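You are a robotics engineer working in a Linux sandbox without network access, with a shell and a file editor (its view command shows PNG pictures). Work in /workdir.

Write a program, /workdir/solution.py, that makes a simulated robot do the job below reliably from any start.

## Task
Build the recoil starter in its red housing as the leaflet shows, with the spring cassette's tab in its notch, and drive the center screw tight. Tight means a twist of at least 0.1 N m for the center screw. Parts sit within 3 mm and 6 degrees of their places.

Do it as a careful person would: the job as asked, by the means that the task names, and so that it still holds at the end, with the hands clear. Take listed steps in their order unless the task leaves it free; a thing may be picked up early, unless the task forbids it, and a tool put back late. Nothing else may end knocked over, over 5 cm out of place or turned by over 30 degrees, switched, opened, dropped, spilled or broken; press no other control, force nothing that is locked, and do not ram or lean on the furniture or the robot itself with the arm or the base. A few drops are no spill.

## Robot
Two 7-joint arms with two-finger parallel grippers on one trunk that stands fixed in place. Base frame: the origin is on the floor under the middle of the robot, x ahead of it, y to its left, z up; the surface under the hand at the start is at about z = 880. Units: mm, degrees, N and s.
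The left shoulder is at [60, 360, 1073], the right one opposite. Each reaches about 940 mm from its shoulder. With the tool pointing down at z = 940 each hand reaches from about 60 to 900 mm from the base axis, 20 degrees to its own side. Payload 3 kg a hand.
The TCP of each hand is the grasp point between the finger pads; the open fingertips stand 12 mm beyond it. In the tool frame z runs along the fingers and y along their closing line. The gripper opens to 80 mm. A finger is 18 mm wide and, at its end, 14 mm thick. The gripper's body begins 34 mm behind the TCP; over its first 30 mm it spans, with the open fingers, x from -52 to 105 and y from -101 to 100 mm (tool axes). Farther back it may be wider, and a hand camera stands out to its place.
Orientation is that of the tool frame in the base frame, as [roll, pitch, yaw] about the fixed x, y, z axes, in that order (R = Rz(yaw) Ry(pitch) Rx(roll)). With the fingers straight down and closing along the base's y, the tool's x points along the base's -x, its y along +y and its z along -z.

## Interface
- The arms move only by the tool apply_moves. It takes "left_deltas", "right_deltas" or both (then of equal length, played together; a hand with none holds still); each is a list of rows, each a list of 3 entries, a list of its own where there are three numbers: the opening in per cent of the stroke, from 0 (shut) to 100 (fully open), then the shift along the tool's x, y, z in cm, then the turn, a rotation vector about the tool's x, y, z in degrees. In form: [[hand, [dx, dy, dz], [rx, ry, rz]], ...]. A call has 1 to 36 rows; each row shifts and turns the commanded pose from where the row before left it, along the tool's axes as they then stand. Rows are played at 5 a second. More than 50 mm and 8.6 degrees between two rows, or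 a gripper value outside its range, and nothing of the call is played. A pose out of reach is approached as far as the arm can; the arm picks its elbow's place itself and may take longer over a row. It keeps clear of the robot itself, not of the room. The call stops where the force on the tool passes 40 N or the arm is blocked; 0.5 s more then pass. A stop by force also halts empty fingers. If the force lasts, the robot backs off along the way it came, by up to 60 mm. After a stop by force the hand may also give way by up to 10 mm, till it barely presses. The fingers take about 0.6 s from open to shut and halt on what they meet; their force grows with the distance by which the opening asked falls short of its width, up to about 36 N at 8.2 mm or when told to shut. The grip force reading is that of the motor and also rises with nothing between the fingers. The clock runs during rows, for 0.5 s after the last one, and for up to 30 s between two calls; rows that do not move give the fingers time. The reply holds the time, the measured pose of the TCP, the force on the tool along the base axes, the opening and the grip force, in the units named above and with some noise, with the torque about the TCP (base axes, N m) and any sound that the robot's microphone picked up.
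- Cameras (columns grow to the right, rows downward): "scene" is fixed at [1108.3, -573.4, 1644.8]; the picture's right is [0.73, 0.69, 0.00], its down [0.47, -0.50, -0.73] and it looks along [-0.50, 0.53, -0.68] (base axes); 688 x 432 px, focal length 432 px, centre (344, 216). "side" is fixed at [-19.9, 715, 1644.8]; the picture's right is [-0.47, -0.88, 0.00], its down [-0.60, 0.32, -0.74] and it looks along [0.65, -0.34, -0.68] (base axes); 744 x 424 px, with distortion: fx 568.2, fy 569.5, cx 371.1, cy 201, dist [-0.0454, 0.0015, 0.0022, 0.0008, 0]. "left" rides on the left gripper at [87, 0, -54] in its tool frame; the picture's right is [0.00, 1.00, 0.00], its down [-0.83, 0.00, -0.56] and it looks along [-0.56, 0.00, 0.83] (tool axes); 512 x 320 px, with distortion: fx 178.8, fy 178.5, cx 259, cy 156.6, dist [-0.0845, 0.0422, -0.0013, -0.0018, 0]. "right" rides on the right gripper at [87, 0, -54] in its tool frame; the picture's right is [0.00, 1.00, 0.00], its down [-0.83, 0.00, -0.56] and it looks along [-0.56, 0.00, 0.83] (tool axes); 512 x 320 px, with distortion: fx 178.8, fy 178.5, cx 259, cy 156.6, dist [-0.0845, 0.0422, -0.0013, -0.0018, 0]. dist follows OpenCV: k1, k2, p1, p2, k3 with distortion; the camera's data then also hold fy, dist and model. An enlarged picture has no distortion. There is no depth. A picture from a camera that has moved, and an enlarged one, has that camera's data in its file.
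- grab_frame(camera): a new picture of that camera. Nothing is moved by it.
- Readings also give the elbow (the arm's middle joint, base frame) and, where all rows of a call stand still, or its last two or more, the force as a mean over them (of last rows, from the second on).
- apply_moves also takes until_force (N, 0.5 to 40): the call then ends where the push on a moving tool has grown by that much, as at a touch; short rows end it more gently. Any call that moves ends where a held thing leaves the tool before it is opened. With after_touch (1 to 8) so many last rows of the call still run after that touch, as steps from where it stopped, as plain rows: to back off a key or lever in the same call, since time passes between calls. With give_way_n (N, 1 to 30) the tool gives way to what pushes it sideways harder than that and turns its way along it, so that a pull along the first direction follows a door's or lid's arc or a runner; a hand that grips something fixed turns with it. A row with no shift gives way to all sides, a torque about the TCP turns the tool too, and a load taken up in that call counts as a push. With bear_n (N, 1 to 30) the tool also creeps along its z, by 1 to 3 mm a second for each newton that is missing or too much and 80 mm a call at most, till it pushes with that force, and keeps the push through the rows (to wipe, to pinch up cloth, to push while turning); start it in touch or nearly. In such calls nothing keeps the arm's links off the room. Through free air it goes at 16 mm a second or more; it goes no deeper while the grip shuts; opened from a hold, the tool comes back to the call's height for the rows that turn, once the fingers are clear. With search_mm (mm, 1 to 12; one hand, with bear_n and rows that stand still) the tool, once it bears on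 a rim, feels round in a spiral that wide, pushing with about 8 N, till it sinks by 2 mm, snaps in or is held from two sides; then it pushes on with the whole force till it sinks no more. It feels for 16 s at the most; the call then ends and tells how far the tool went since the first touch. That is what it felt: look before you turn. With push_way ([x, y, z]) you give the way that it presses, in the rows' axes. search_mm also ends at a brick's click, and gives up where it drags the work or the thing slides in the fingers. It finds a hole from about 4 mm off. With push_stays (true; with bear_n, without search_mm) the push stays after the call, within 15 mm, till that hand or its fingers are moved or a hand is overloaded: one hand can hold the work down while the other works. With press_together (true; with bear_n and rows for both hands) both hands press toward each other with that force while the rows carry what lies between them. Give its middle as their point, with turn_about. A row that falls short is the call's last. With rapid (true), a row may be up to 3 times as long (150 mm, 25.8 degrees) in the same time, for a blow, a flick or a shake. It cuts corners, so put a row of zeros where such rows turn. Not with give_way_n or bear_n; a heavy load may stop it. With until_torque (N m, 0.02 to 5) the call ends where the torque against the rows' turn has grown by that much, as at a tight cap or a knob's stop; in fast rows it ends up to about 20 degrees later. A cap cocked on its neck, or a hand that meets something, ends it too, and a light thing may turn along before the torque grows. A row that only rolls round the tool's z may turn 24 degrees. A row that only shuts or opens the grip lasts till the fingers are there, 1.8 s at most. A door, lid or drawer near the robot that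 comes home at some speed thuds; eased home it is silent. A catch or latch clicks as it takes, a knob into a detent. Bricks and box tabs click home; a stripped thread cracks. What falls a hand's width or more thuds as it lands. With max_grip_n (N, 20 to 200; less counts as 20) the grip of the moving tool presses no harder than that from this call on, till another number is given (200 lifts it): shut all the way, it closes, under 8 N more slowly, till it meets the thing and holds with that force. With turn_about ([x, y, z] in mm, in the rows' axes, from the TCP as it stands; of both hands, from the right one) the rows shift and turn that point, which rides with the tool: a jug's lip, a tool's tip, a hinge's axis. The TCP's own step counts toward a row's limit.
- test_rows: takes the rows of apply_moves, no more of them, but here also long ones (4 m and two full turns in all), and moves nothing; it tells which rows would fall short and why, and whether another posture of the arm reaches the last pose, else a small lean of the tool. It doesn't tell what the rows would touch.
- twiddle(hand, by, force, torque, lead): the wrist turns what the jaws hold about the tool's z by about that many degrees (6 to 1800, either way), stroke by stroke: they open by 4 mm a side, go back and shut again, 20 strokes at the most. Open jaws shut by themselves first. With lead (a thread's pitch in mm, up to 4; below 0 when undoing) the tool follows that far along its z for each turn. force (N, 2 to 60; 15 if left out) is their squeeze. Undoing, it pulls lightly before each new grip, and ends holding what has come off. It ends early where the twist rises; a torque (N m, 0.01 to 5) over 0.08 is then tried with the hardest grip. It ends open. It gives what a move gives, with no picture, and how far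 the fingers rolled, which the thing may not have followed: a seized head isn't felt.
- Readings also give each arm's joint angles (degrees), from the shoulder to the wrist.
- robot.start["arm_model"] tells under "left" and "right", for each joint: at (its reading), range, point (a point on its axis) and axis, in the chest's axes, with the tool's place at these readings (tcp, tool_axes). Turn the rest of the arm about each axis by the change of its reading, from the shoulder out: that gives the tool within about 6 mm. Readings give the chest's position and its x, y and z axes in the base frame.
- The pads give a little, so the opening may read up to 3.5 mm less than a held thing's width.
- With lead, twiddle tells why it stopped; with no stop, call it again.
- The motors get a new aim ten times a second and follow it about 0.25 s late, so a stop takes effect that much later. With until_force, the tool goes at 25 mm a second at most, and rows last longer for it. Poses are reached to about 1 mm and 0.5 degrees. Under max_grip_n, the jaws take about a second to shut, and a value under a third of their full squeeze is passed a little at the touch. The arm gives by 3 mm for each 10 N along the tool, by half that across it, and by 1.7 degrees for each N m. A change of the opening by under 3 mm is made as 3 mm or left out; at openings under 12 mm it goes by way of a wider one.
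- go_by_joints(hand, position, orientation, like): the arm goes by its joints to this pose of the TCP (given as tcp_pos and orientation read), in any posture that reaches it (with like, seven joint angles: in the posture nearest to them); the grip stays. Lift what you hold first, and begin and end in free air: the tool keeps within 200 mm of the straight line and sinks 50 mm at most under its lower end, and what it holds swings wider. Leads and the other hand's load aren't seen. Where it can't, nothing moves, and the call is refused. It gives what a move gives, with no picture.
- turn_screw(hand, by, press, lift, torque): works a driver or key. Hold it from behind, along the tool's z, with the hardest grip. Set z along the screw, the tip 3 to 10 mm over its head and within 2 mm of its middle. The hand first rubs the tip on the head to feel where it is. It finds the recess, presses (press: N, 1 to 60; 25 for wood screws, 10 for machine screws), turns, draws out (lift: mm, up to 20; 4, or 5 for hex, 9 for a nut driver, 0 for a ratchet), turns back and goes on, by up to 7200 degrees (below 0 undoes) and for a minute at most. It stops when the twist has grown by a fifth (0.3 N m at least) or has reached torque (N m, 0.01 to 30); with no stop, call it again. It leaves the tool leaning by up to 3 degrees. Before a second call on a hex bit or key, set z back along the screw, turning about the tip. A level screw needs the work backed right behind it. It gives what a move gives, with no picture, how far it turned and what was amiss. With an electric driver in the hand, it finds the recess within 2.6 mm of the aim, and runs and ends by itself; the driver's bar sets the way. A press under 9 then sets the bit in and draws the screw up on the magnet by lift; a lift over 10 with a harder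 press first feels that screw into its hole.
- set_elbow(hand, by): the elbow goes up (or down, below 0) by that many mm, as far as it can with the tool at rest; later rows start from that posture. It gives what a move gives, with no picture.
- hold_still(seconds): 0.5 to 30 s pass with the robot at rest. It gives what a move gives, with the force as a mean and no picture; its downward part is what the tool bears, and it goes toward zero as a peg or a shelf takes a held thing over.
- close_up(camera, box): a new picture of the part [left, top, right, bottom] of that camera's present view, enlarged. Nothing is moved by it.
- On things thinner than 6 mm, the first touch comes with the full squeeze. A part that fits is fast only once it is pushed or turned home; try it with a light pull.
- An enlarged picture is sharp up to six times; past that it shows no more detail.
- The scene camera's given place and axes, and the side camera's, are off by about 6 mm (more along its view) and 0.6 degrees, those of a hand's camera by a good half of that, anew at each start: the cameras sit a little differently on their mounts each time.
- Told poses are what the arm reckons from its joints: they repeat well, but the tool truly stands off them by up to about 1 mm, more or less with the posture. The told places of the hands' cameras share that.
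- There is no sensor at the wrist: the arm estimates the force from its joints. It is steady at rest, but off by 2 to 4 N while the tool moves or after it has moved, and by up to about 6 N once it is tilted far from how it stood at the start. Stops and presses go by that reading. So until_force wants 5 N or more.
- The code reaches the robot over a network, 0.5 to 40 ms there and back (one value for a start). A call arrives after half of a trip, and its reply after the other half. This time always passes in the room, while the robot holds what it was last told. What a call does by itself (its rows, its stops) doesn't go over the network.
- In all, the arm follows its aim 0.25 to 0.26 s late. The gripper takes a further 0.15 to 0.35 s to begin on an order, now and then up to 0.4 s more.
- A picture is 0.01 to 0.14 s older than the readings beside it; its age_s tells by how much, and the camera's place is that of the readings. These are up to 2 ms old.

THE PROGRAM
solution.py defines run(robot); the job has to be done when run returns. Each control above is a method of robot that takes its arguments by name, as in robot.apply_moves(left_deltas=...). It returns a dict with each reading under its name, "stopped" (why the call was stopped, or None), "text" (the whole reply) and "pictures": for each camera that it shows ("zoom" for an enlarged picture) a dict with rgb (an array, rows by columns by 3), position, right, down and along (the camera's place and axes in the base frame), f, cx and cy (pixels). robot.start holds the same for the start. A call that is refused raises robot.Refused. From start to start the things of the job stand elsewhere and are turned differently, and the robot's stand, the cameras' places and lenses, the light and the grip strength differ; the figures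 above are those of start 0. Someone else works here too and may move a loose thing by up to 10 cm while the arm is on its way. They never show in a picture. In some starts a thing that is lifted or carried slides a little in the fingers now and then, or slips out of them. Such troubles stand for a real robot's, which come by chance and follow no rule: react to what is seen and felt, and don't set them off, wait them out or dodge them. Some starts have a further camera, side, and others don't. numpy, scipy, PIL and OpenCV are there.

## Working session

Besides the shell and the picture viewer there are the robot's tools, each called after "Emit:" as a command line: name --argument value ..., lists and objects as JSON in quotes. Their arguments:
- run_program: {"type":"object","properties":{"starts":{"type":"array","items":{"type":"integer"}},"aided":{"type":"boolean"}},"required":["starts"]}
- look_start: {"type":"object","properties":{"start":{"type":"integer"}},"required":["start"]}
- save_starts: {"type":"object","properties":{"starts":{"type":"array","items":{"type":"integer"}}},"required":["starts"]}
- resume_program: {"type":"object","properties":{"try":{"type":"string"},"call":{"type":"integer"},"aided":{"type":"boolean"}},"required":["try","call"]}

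Start 0 reads:
time_s: 0.0
left_tcp_pos: [567.2, 137.7, 1185.5]
left_orientation: [-180.0, -0.1, 179.9]
left_force: [0.0, 0.0, 0.0]
left_moment: [0.0, 0.0, 0.0]
left_opening: 80.1
left_finger_force: 0.0
left_joint angles: [18.7, -1.6, 4.9, 103.6, 0.2, 78.1, 23.4]
left_elbow: [127.0, 329.9, 1390.9]
right_tcp_pos: [478.0, -307.7, 1174.7]
right_orientation: [180.0, 0.0, -179.9]
right_force: [0.0, 0.0, 0.0]
right_moment: [0.0, 0.0, 0.0]
right_opening: 80.1
right_finger_force: 0.0
right_joint angles: [1.8, -25.2, 4.5, 129.1, 2.0, 76.1, 5.3]
right_elbow: [0.1, -354.9, 1394.0]
chest position: [-0.1, -0.1, 1073.0]
chest axes: [[1.0, 0.0004, 0.0], [-0.0004, 1.0, 0.0], [0.0, 0.0, 1.0]]
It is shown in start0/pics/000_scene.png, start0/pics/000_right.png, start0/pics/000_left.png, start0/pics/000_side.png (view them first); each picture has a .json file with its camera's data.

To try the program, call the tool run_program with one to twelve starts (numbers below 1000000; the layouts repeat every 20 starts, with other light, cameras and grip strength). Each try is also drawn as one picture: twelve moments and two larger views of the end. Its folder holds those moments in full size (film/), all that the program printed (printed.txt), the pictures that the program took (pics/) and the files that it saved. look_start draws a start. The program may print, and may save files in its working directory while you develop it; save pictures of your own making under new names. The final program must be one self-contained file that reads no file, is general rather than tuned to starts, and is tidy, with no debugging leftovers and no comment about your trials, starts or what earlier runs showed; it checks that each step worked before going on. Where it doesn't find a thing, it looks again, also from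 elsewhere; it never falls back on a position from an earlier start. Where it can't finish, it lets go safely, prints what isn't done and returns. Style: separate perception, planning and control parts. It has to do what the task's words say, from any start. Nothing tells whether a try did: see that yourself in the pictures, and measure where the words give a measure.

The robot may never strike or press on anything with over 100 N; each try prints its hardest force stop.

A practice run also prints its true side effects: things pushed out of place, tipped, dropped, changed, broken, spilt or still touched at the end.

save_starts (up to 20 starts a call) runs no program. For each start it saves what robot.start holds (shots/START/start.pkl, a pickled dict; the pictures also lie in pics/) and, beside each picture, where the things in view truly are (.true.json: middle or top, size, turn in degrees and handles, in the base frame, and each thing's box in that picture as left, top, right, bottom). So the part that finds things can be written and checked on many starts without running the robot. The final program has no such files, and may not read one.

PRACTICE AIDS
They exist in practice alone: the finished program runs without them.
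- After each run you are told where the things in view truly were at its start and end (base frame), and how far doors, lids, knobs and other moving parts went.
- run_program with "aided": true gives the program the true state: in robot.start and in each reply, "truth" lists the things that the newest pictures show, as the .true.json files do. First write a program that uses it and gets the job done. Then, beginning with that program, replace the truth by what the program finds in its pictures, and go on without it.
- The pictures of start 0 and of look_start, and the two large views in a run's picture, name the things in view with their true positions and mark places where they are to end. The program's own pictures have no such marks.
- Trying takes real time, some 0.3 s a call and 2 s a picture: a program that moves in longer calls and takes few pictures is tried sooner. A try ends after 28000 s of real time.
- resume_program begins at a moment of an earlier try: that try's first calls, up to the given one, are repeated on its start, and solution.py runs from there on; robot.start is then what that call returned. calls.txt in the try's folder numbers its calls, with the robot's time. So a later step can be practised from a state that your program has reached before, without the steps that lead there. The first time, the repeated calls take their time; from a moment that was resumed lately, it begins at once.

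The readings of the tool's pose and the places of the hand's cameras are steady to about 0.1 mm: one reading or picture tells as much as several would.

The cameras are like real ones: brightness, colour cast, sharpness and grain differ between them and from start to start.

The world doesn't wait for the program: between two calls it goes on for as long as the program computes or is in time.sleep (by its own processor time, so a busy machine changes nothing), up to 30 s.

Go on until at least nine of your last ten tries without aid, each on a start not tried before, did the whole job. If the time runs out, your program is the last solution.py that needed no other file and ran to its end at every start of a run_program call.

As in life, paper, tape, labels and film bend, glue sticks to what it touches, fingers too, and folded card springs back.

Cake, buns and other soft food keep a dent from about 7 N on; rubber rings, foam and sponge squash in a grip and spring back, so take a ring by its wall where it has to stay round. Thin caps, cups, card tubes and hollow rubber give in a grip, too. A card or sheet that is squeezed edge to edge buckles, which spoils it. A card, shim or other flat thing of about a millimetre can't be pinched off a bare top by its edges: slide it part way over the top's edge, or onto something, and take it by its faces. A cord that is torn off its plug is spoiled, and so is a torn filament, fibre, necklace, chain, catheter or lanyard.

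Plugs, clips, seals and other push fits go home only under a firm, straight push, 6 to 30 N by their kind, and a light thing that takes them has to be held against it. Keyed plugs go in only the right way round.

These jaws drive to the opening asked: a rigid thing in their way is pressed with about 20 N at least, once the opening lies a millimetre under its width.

```bash
cd /workdir; ls -laR . | head -100; nproc; free -g; python3 -V; python3 -c "import cv2, scipy, numpy; print(cv2.__version__, scipy.__version__, numpy.__version__)"
```

```text
.:
total 16
drwxr-xr-x  4 agent agent 4096 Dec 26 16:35 .
drwxr-xr-x 22 root  root  4096 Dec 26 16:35 ..
drwxr-xr-x  2 agent agent 4096 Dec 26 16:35 pics
drwxr-xr-x  3 agent agent 4096 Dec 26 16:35 start0

./pics:
total 8
drwxr-xr-x 2 agent agent 4096 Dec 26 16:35 .
drwxr-xr-x 4 agent agent 4096 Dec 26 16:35 ..

./start0:
total 12
drwxr-xr-x 3 agent agent 4096 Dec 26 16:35 .
drwxr-xr-x 4 agent agent 4096 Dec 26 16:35 ..
drwxr-xr-x 2 agent agent 4096 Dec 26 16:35 pics

./start0/pics:
total 1472
drwxr-xr-x 2 agent agent   4096 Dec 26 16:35 .
drwxr-xr-x 3 agent agent   4096 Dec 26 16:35 ..
-rw-r--r-- 1 agent agent    271 Jan  1  1970 000_left.json
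-rw-r--r-- 1 agent agent 225220 Jan  1  1970 000_left.png
-rw-r--r-- 1 agent agent    274 Jan  1  1970 000_right.json
-rw-r--r-- 1 agent agent 227554 Jan  1  1970 000_right.png
-rw-r--r-- 1 agent agent    197 Jan  1  1970 000_scene.json
-rw-r--r-- 1 agent agent 551170 Jan  1  1970 000_scene.png
-rw-r--r-- 1 agent agent    275 Jan  1  1970 000_side.json
-rw-r--r-- 1 agent agent 471462 Jan  1  1970 000_side.png
2
               total        used        free      shared  buff/cache   available
Mem:               3           0           3           0           0           3
Swap:              0           0           0
Python 3.13.15
4.12.0 1.16.1 2.3.5
```

View /workdir/start0/pics/000_scene.png

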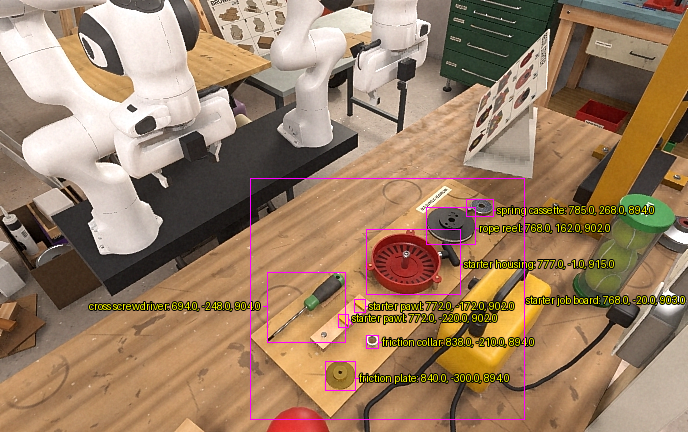

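View /workdir/start0/pics/000_right.png

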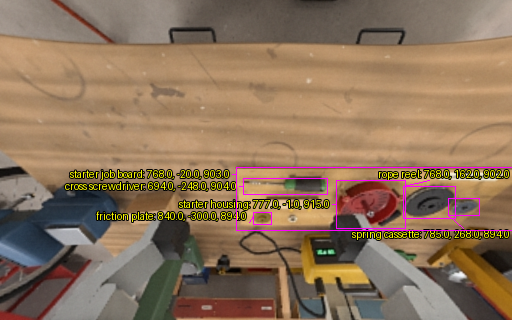

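View /workdir/start0/pics/000_left.png

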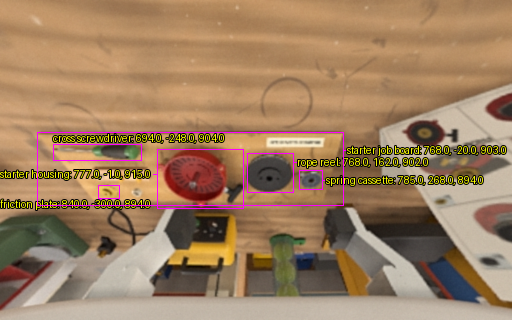

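View /workdir/start0/pics/000_side.png

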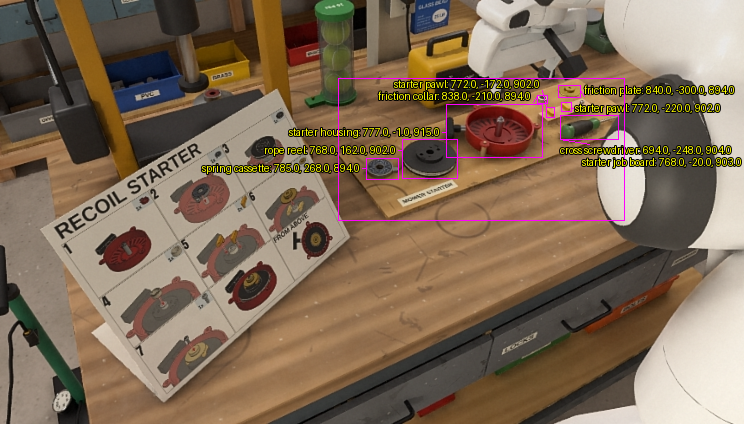

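Emit:
save_starts --starts '[0,1,2,3,4,5,6,7,8,9,10,11,12,13,14,15,16,17,18,19]'

```text
shots/0: start.pkl, pics/000_scene.true.json, pics/000_right.true.json, pics/000_left.true.json, pics/000_side.true.json
shots/1: start.pkl, pics/000_scene.true.json, pics/000_right.true.json, pics/000_left.true.json, pics/000_side.true.json
shots/2: start.pkl, pics/000_scene.true.json, pics/000_right.true.json, pics/000_left.true.json, pics/000_side.true.json
shots/3: start.pkl, pics/000_scene.true.json, pics/000_right.true.json, pics/000_left.true.json, pics/000_side.true.json
shots/4: start.pkl, pics/000_scene.true.json, pics/000_right.true.json, pics/000_left.true.json, pics/000_side.true.json
shots/5: start.pkl, pics/000_scene.true.json, pics/000_right.true.json, pics/000_left.true.json, pics/000_side.true.json
shots/6: start.pkl, pics/000_scene.true.json, pics/000_right.true.json, pics/000_left.true.json, pics/000_side.true.json
shots/7: start.pkl, pics/000_scene.true.json, pics/000_right.true.json, pics/000_left.true.json, pics/000_side.true.json
shots/8: start.pkl, pics/000_scene.true.json, pics/000_right.true.json, pics/000_left.true.json, pics/000_side.true.json
shots/9: start.pkl, pics/000_scene.true.json, pics/000_right.true.json, pics/000_left.true.json, pics/000_side.true.json
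shots/10: start.pkl, pics/000_scene.true.json, pics/000_right.true.json, pics/000_left.true.json, pics/000_side.true.json
shots/11: start.pkl, pics/000_scene.true.json, pics/000_right.true.json, pics/000_left.true.json, pics/000_side.true.json
shots/12: start.pkl, pics/000_scene.true.json, pics/000_right.true.json, pics/000_left.true.json, pics/000_side.true.json
shots/13: start.pkl, pics/000_scene.true.json, pics/000_right.true.json, pics/000_left.true.json, pics/000_side.true.json
shots/14: start.pkl, pics/000_scene.true.json, pics/000_right.true.json, pics/000_left.true.json, pics/000_side.true.json
shots/15: start.pkl, pics/000_scene.true.json, pics/000_right.true.json, pics/000_left.true.json, pics/000_side.true.json
shots/16: start.pkl, pics/000_scene.true.json, pics/000_right.true.json, pics/000_left.true.json, pics/000_side.true.json
shots/17: start.pkl, pics/000_scene.true.json, pics/000_right.true.json, pics/000_left.true.json, pics/000_side.true.json
shots/18: start.pkl, pics/000_scene.true.json, pics/000_right.true.json, pics/000_left.true.json, pics/000_side.true.json
shots/19: start.pkl, pics/000_scene.true.json, pics/000_right.true.json, pics/000_left.true.json, pics/000_side.true.json
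```

```bash
cd /workdir; cat start0/pics/*.json; ls -R shots | head -40; pip list 2>/dev/null
```

```text
{"position": [481.4, 137.3, 1239.6], "right": [0.0021, 1.0, 0.0001], "down": [0.827, -0.0017, 0.5622], "along": [0.5622, -0.0011, -0.827], "f": 178.8, "cx": 259.0, "cy": 156.6, "fy": 178.5, "dist": [-0.0845, 0.0422, -0.0013, -0.0018, 0], "model": "radial", "age_s": 0.12}{"position": [391.7, -308.5, 1228.2], "right": [-0.0017, 1.0, 0.0005], "down": [0.8263, 0.0011, 0.5632], "along": [0.5632, 0.0013, -0.8263], "f": 178.8, "cx": 259.0, "cy": 156.6, "fy": 178.5, "dist": [-0.0845, 0.0422, -0.0013, -0.0018, 0], "model": "radial", "age_s": 0.098}{"position": [1108.3, -573.4, 1644.8], "right": [0.7258, 0.6879, 0.0], "down": [0.4708, -0.4967, -0.7291], "along": [-0.5016, 0.5292, -0.6844], "f": 431.8, "cx": 344.0, "cy": 216.0, "age_s": 0.108}{"position": [-19.9, 715.0, 1644.8], "right": [-0.4677, -0.8839, 0.0], "down": [-0.5987, 0.3168, -0.7357], "along": [0.6502, -0.3441, -0.6774], "f": 568.2, "cx": 371.1, "cy": 201.0, "fy": 569.5, "dist": [-0.0454, 0.0015, 0.0022, 0.0008, 0], "model": "radial", "age_s": 0.114}shots:
0
1
10
11
12
13
14
15
16
17
18
19
2
3
4
5
6
7
8
9

shots/0:
pics
start.pkl

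shots/0/pics:
000_left.json
000_left.png
000_left.true.json
000_right.json
000_right.png
000_right.true.json
000_scene.json
000_scene.png
000_scene.true.json
000_side.json
000_side.png
000_side.true.json
```

```bash
cd /workdir; cat shots/0/pics/000_scene.true.json; echo; python3 -c "
import pickle
s=pickle.load(open('shots/0/start.pkl','rb'))
for k,v in s.items():
    if k=='pictures':
        for c,p in v.items(): print(c,{a:(b if a!='rgb' else b.shape) for a,b in p.items()})
    else: print(k,':',v)
"; python3 -m pip list 2>/dev/null; ls /usr/local/lib/python3*/site-packages; which gcc g++ cc
```

```text
{"time_s": 0.0, "things": [{"name": "spring cassette", "centre": [785.0, 268.0, 894.0], "size": [56.0, 66.0, 10.0], "yaw": -35.0, "tilt": 0, "foot_top_z": [889.0, 899.0], "box": [466, 199, 493, 216]}, {"name": "rope reel", "centre": [768.0, 162.0, 902.0], "size": [116.0, 116.0, 26.0], "yaw": -70.0, "tilt": 0, "foot_top_z": [889.0, 915.0], "box": [426, 207, 475, 244]}, {"name": "starter pawl", "centre": [772.0, -172.0, 902.0], "size": [9.0, 30.0, 17.0], "yaw": -90.0, "tilt": 0, "foot_top_z": [894.0, 911.0], "box": [354, 299, 365, 312]}, {"name": "starter pawl", "centre": [772.0, -220.0, 902.0], "size": [9.0, 30.0, 17.0], "yaw": -90.0, "tilt": 0, "foot_top_z": [894.0, 911.0], "box": [338, 314, 348, 327]}, {"name": "friction collar", "centre": [838.0, -210.0, 894.0], "size": [23.0, 23.0, 10.0], "yaw": -90.0, "tilt": 0, "foot_top_z": [889.0, 899.0], "box": [366, 335, 378, 348]}, {"name": "friction plate", "centre": [840.0, -300.0, 894.0], "size": [54.0, 54.0, 11.0], "yaw": -90.0, "tilt": 0, "foot_top_z": [889.0, 900.0], "box": [325, 361, 355, 390]}, {"name": "cross screwdriver", "centre": [694.0, -248.0, 904.0], "size": [204.0, 34.0, 31.0], "yaw": -90.0, "tilt": 0, "foot_top_z":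 [889.0, 920.0], "handles": [[694.0, -191.0, 904.0]], "box": [267, 272, 345, 342]}, {"name": "starter housing", "centre": [777.0, -1.0, 915.0], "size": [200.0, 169.0, 52.0], "yaw": -90.0, "tilt": 0, "foot_top_z": [889.0, 941.0], "box": [366, 229, 460, 294]}, {"name": "starter job board", "centre": [768.0, -20.0, 903.0], "size": [690.0, 224.0, 47.0], "yaw": -90.0, "tilt": 0, "foot_top_z": [880.0, 927.0], "box": [250, 178, 524, 419]}]}
stopped : None
text : time_s: 0.0
left_tcp_pos: [567.2, 137.7, 1185.5]
left_orientation: [-180.0, -0.1, 179.9]
left_force: [0.0, 0.0, 0.0]
left_moment: [0.0, 0.0, 0.0]
left_opening: 80.1
left_finger_force: 0.0
left_joint angles: [18.7, -1.6, 4.9, 103.6, 0.2, 78.1, 23.4]
left_elbow: [127.0, 329.9, 1390.9]
right_tcp_pos: [478.0, -307.7, 1174.7]
right_orientation: [180.0, 0.0, -179.9]
right_force: [0.0, 0.0, 0.0]
right_moment: [0.0, 0.0, 0.0]
right_opening: 80.1
right_finger_force: 0.0
right_joint angles: [1.8, -25.2, 4.5, 129.1, 2.0, 76.1, 5.3]
right_elbow: [0.1, -354.9, 1394.0]
chest position: [-0.1, -0.1, 1073.0]
chest axes: [[1.0, 0.0004, 0.0], [-0.0004, 1.0, 0.0], [0.0, 0.0, 1.0]]
time_s : 0.0
left_tcp_pos : [567.2, 137.7, 1185.5]
left_orientation : [-180.0, -0.1, 179.9]
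left_force : [0.0, 0.0, 0.0]
left_moment : [0.0, 0.0, 0.0]
left_opening : 80.1
left_finger_force : 0.0
left_joint angles : [18.7, -1.6, 4.9, 103.6, 0.2, 78.1, 23.4]
left_elbow : [127.0, 329.9, 1390.9]
right_tcp_pos : [478.0, -307.7, 1174.7]
right_orientation : [180.0, 0.0, -179.9]
right_force : [0.0, 0.0, 0.0]
right_moment : [0.0, 0.0, 0.0]
right_opening : 80.1
right_finger_force : 0.0
right_joint angles : [1.8, -25.2, 4.5, 129.1, 2.0, 76.1, 5.3]
right_elbow : [0.1, -354.9, 1394.0]
chest position : [-0.1, -0.1, 1073.0]
chest axes : [[1.0, 0.0004, 0.0], [-0.0004, 1.0, 0.0], [0.0, 0.0, 1.0]]
scene {'position': array([1108.3, -573.4, 1644.8]), 'right': array([0.7258, 0.6879, 0.    ]), 'down': array([ 0.4708, -0.4967, -0.7291]), 'along': array([-0.5016,  0.5292, -0.6844]), 'f': 431.8, 'cx': 344.0, 'cy': 216.0, 'age_s': 0.108, 'rgb': (432, 688, 3)}
right {'position': array([ 391.7, -308.5, 1228.2]), 'right': array([-1.7e-03,  1.0e+00,  5.0e-04]), 'down': array([0.8263, 0.0011, 0.5632]), 'along': array([ 0.5632,  0.0013, -0.8263]), 'f': 178.8, 'cx': 259.0, 'cy': 156.6, 'fy': 178.5, 'dist': array([-0.0845,  0.0422, -0.0013, -0.0018,  0.    ]), 'model': 'radial', 'age_s': 0.098, 'rgb': (320, 512, 3)}
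left {'position': array([ 481.4,  137.3, 1239.6]), 'right': array([2.1e-03, 1.0e+00, 1.0e-04]), 'down': array([ 0.827 , -0.0017,  0.5622]), 'along': array([ 0.5622, -0.0011, -0.827 ]), 'f': 178.8, 'cx': 259.0, 'cy': 156.6, 'fy': 178.5, 'dist': array([-0.0845,  0.0422, -0.0013, -0.0018,  0.    ]), 'model': 'radial', 'age_s': 0.12, 'rgb': (320, 512, 3)}
side {'position': array([ -19.9,  715. , 1644.8]), 'right': array([-0.4677, -0.8839,  0.    ]), 'down': array([-0.5987,  0.3168, -0.7357]), 'along': array([ 0.6502, -0.3441, -0.6774]), 'f': 568.2, 'cx': 371.1, 'cy': 201.0, 'fy': 569.5, 'dist': array([-0.0454,  0.0015,  0.0022,  0.0008,  0.    ]), 'model': 'radial', 'age_s': 0.114, 'rgb': (424, 744, 3)}
which: no gcc in (/usr/local/sbin:/usr/local/bin:/usr/sbin:/usr/bin:/sbin:/bin)
which: no g++ in (/usr/local/sbin:/usr/local/bin:/usr/sbin:/usr/bin:/sbin:/bin)
which: no cc in (/usr/local/sbin:/usr/local/bin:/usr/sbin:/usr/bin:/sbin:/bin)
```

```bash
cd /workdir; python3 -c "
import cv2, numpy as np
for part in range(2):
  ims=[cv2.imread(f'shots/{i}/pics/000_scene.png') for i in range(part*10,part*10+10)]
  print([i.shape for i in ims])
  ims=[cv2.resize(i,(688,432)) for i in ims]
  for k,i in enumerate(ims): cv2.putText(i,str(k+part*10),(10,30),0,1,(255,0,255),2)
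  ims+= [np.zeros_like(ims[0])]*2
  cv2.imwrite(f'pics/m{part}.png',np.vstack([np.hstack(ims[r*3:r*3+3]) for r in range(4)]))
"
```

```text
[(432, 688, 3), (432, 688, 3), (432, 688, 3), (432, 688, 3), (432, 688, 3), (432, 688, 3), (432, 688, 3), (432, 688, 3), (432, 688, 3), (432, 688, 3)]
[(432, 688, 3), (432, 688, 3), (432, 688, 3), (432, 688, 3), (432, 688, 3), (432, 688, 3), (432, 688, 3), (432, 688, 3), (432, 688, 3), (432, 688, 3)]
```

View /workdir/pics/m0.png

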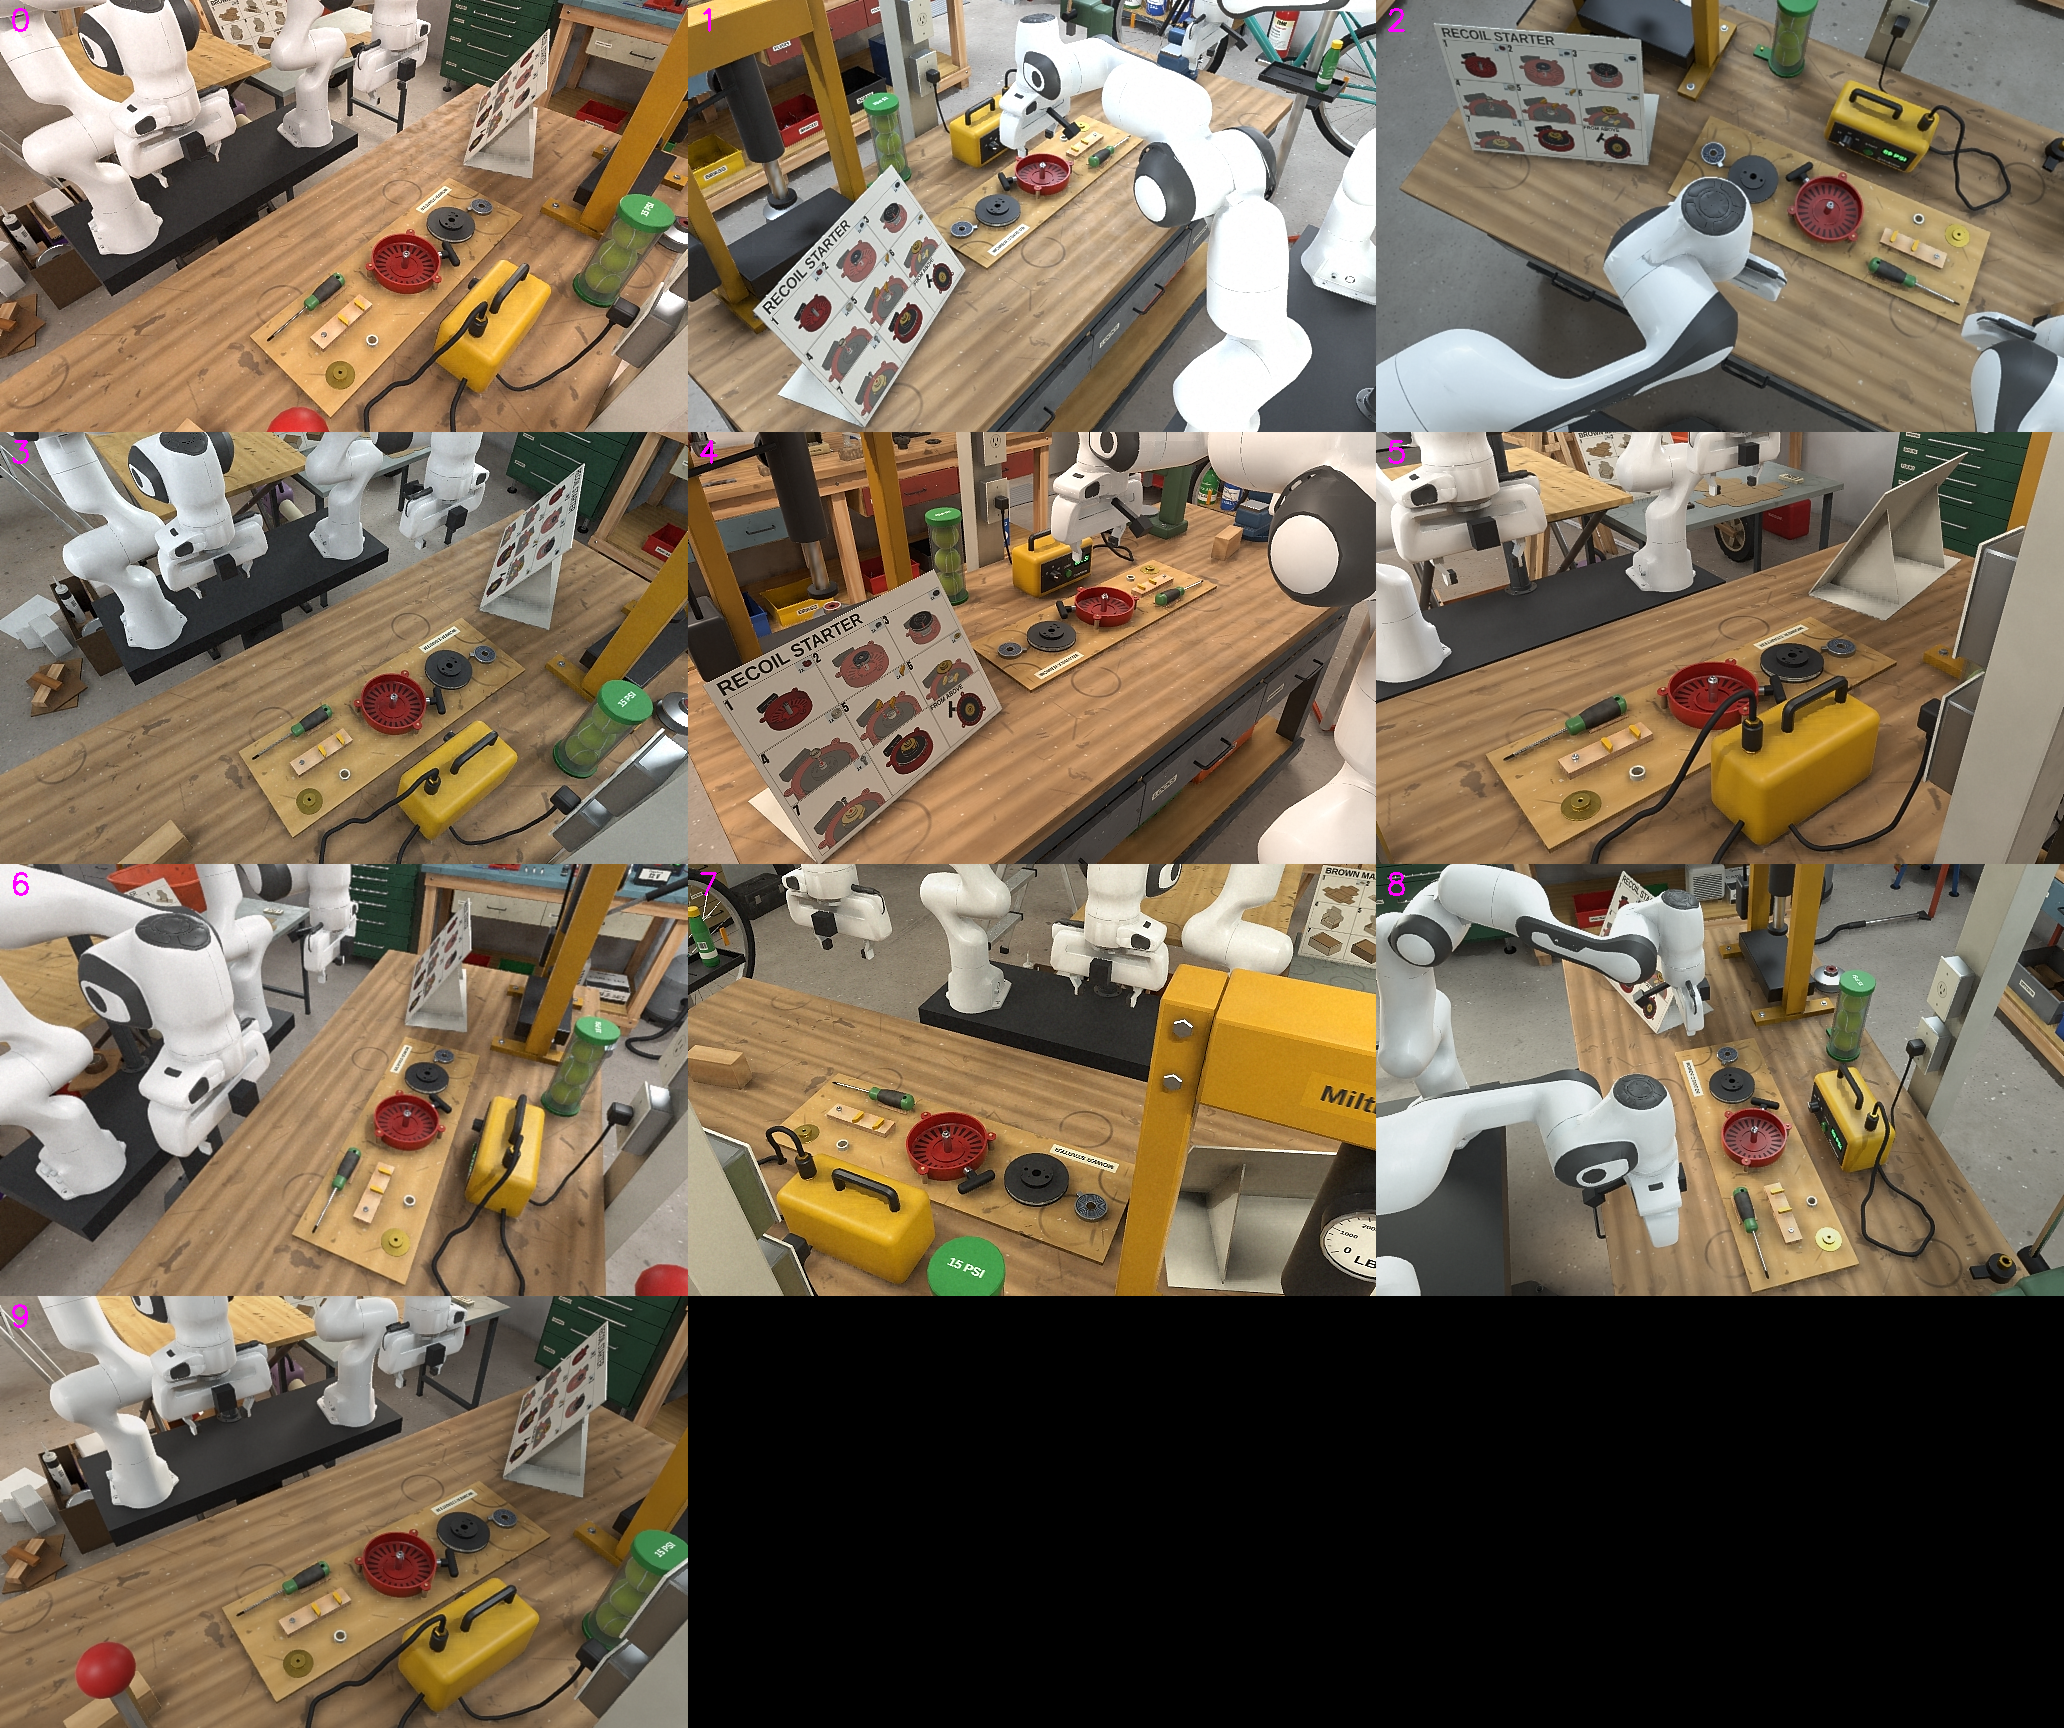

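View /workdir/pics/m1.png

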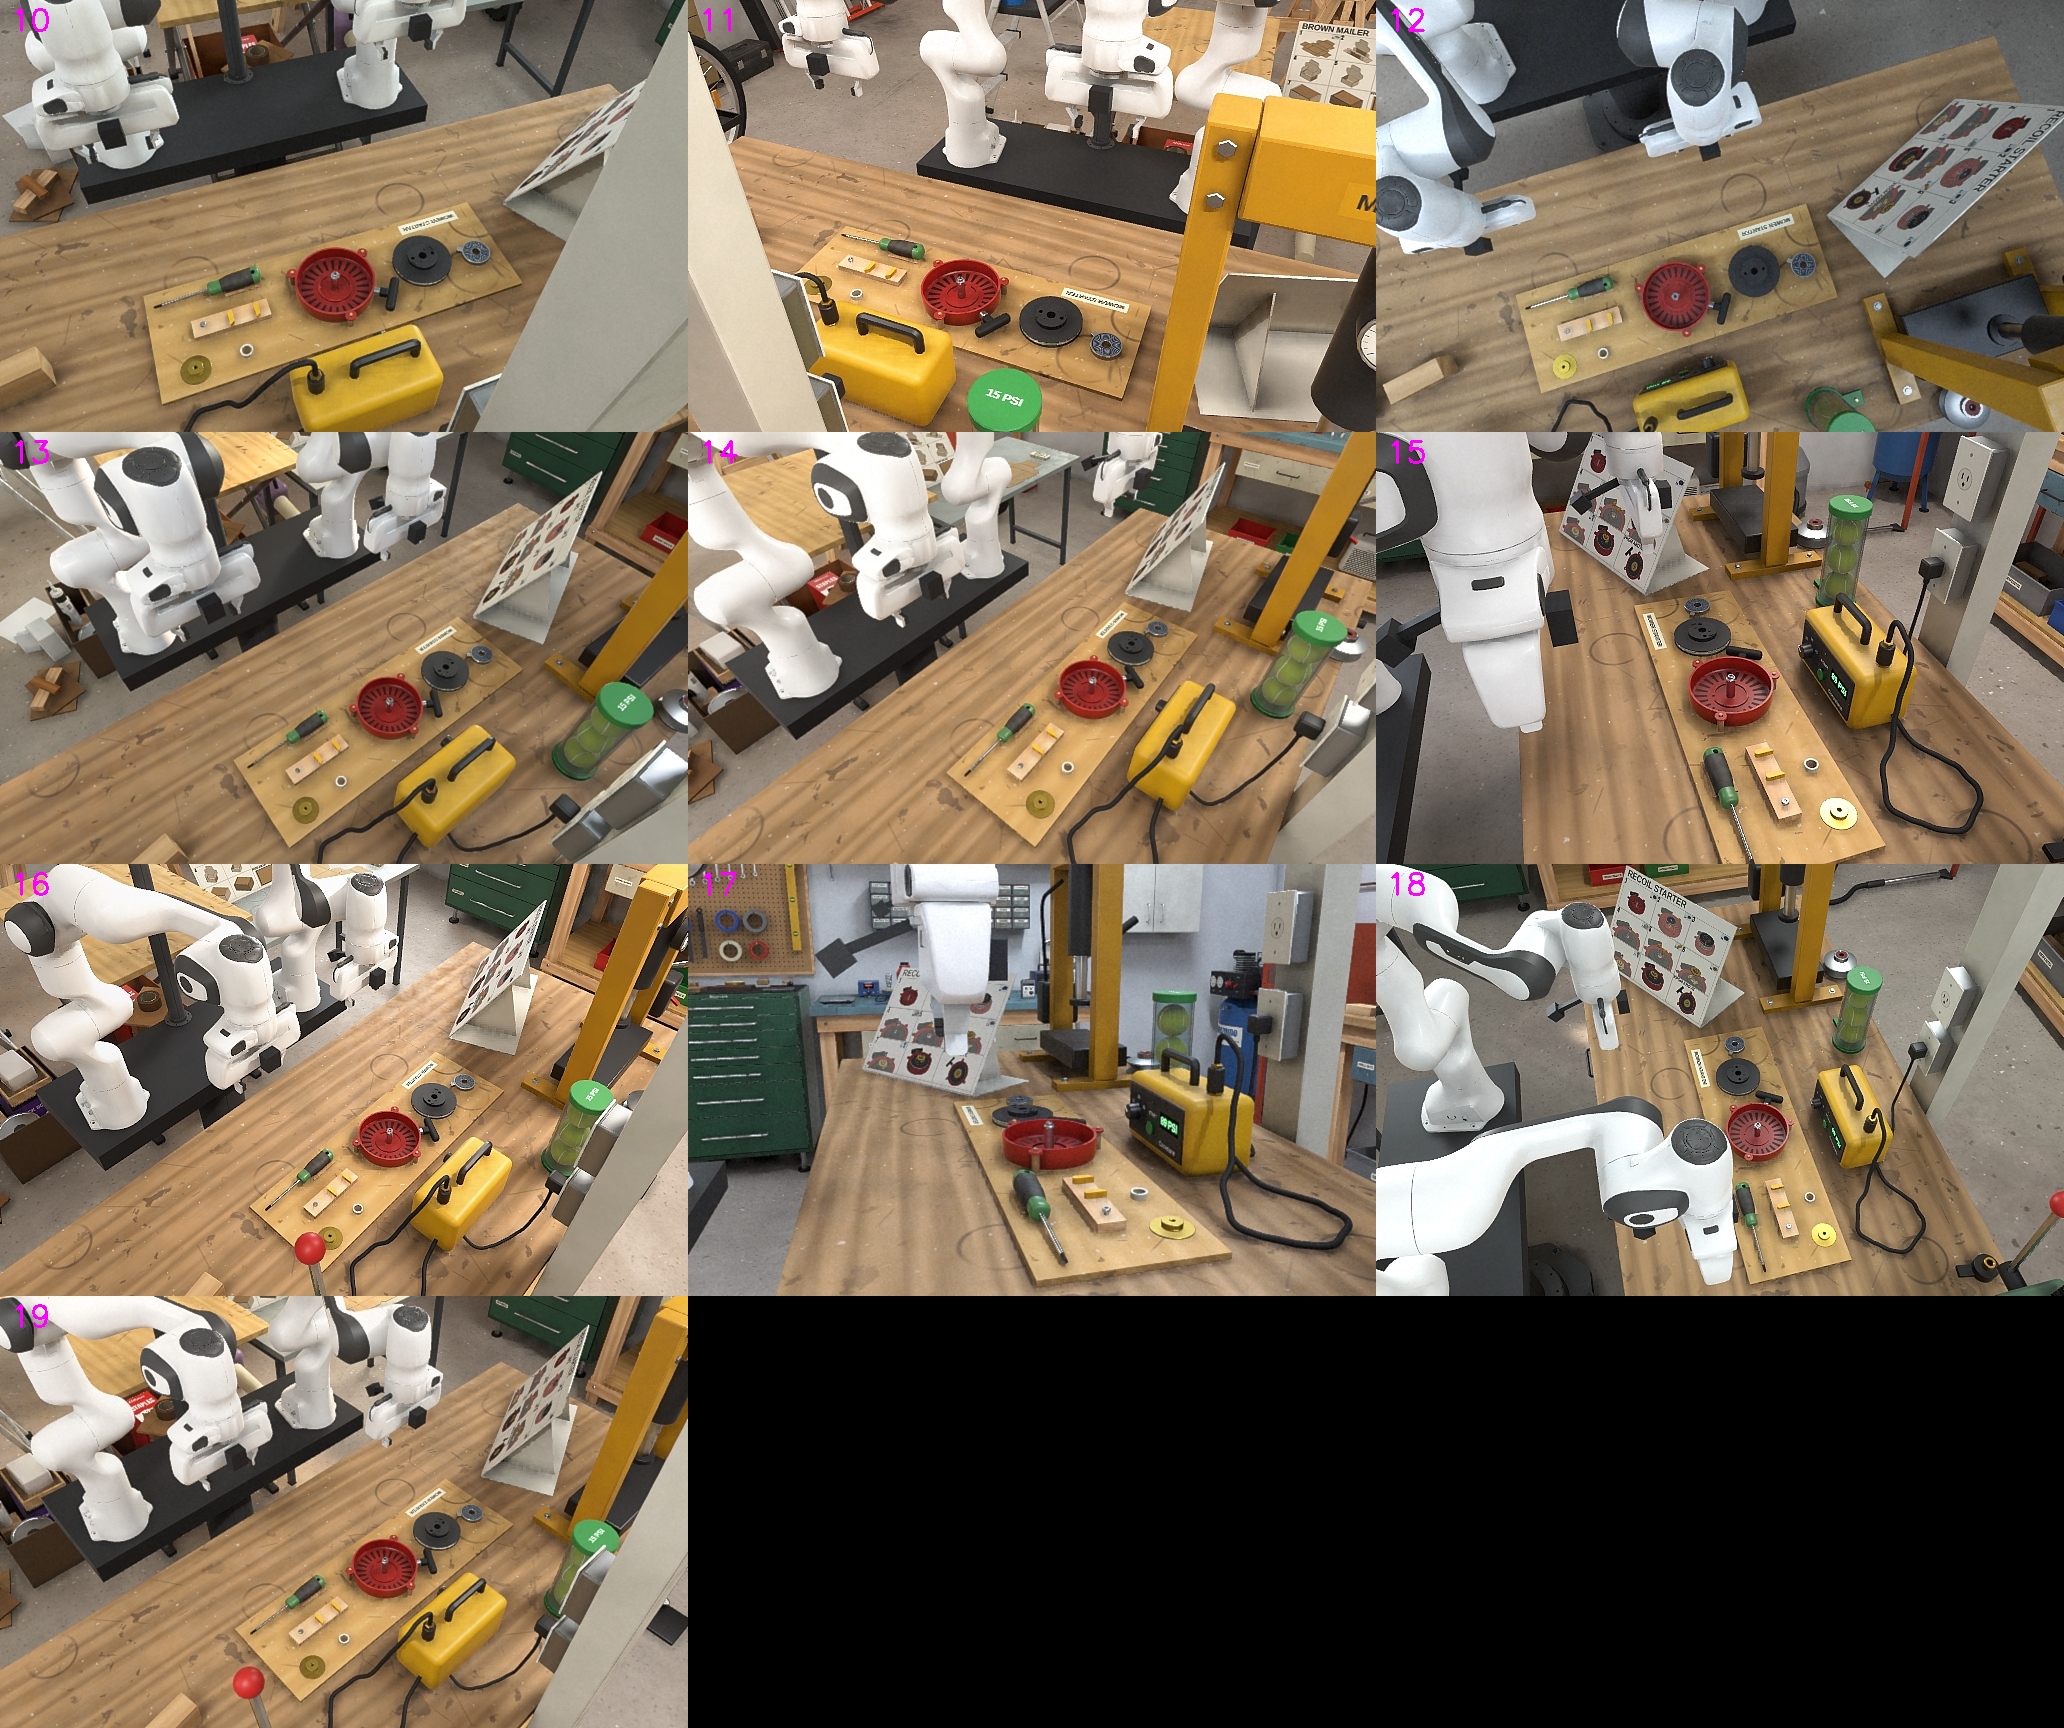

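```bash
cd /workdir; python3 -c "
import json,glob,pickle
for i in range(20):
    T={}
    for f in glob.glob(f'shots/{i}/pics/*.true.json'):
        for t in json.load(open(f))['things']:
            T[(t['name'],tuple(t['centre']))]=t
    s=pickle.load(open(f'shots/{i}/start.pkl','rb'))
    print(i, list(s['pictures']), s['left_tcp_pos'], s['right_tcp_pos'], s['chest position'])
    print('   ', '; '.join(f\"{k[0].split()[-1]} {[int(c) for c in k[1]]} {int(t['yaw'])}\" for k,t in sorted(T.items())))
    print('   ', [ [int(x) for x in t['size']] for k,t in sorted(T.items())]) if i<6 else 0
"
```

```text
0 ['scene', 'right', 'left', 'side'] [567.2, 137.7, 1185.5] [478.0, -307.7, 1174.7] [-0.1, -0.1, 1073.0]
    screwdriver [694, -248, 904] -90; collar [838, -210, 894] -90; plate [840, -300, 894] -90; reel [768, 162, 902] -70; cassette [785, 268, 894] -35; housing [777, -1, 915] -90; board [768, -20, 903] -90; pawl [772, -220, 902] -90; pawl [772, -172, 902] -90
    [[204, 34, 31], [23, 23, 10], [54, 54, 11], [116, 116, 26], [56, 66, 10], [200, 169, 52], [690, 224, 47], [9, 30, 17], [9, 30, 17]]
1 ['scene', 'right', 'left', 'side'] [660.6, 139.7, 1138.3] [519.3, -349.8, 1199.5] [-0.0, -0.1, 1072.9]Traceback (most recent call last):
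  File "<string>", line 10, in <module>
    print('   ', '; '.join(f"{k[0].split()[-1]} {[int(c) for c in k[1]]} {int(t['yaw'])}" for k,t in sorted(T.items())))
                 ~~~~~~~~~^^^^^^^^^^^^^^^^^^^^^^^^^^^^^^^^^^^^^^^^^^^^^^^^^^^^^^^^^^^^^^^^^^^^^^^^^^^^^^^^^^^^^^^^^^^^^
  File "<string>", line 10, in <genexpr>
    print('   ', '; '.join(f"{k[0].split()[-1]} {[int(c) for c in k[1]]} {int(t['yaw'])}" for k,t in sorted(T.items())))
                                                                              ~^^^^^^^
KeyError: 'yaw'
```

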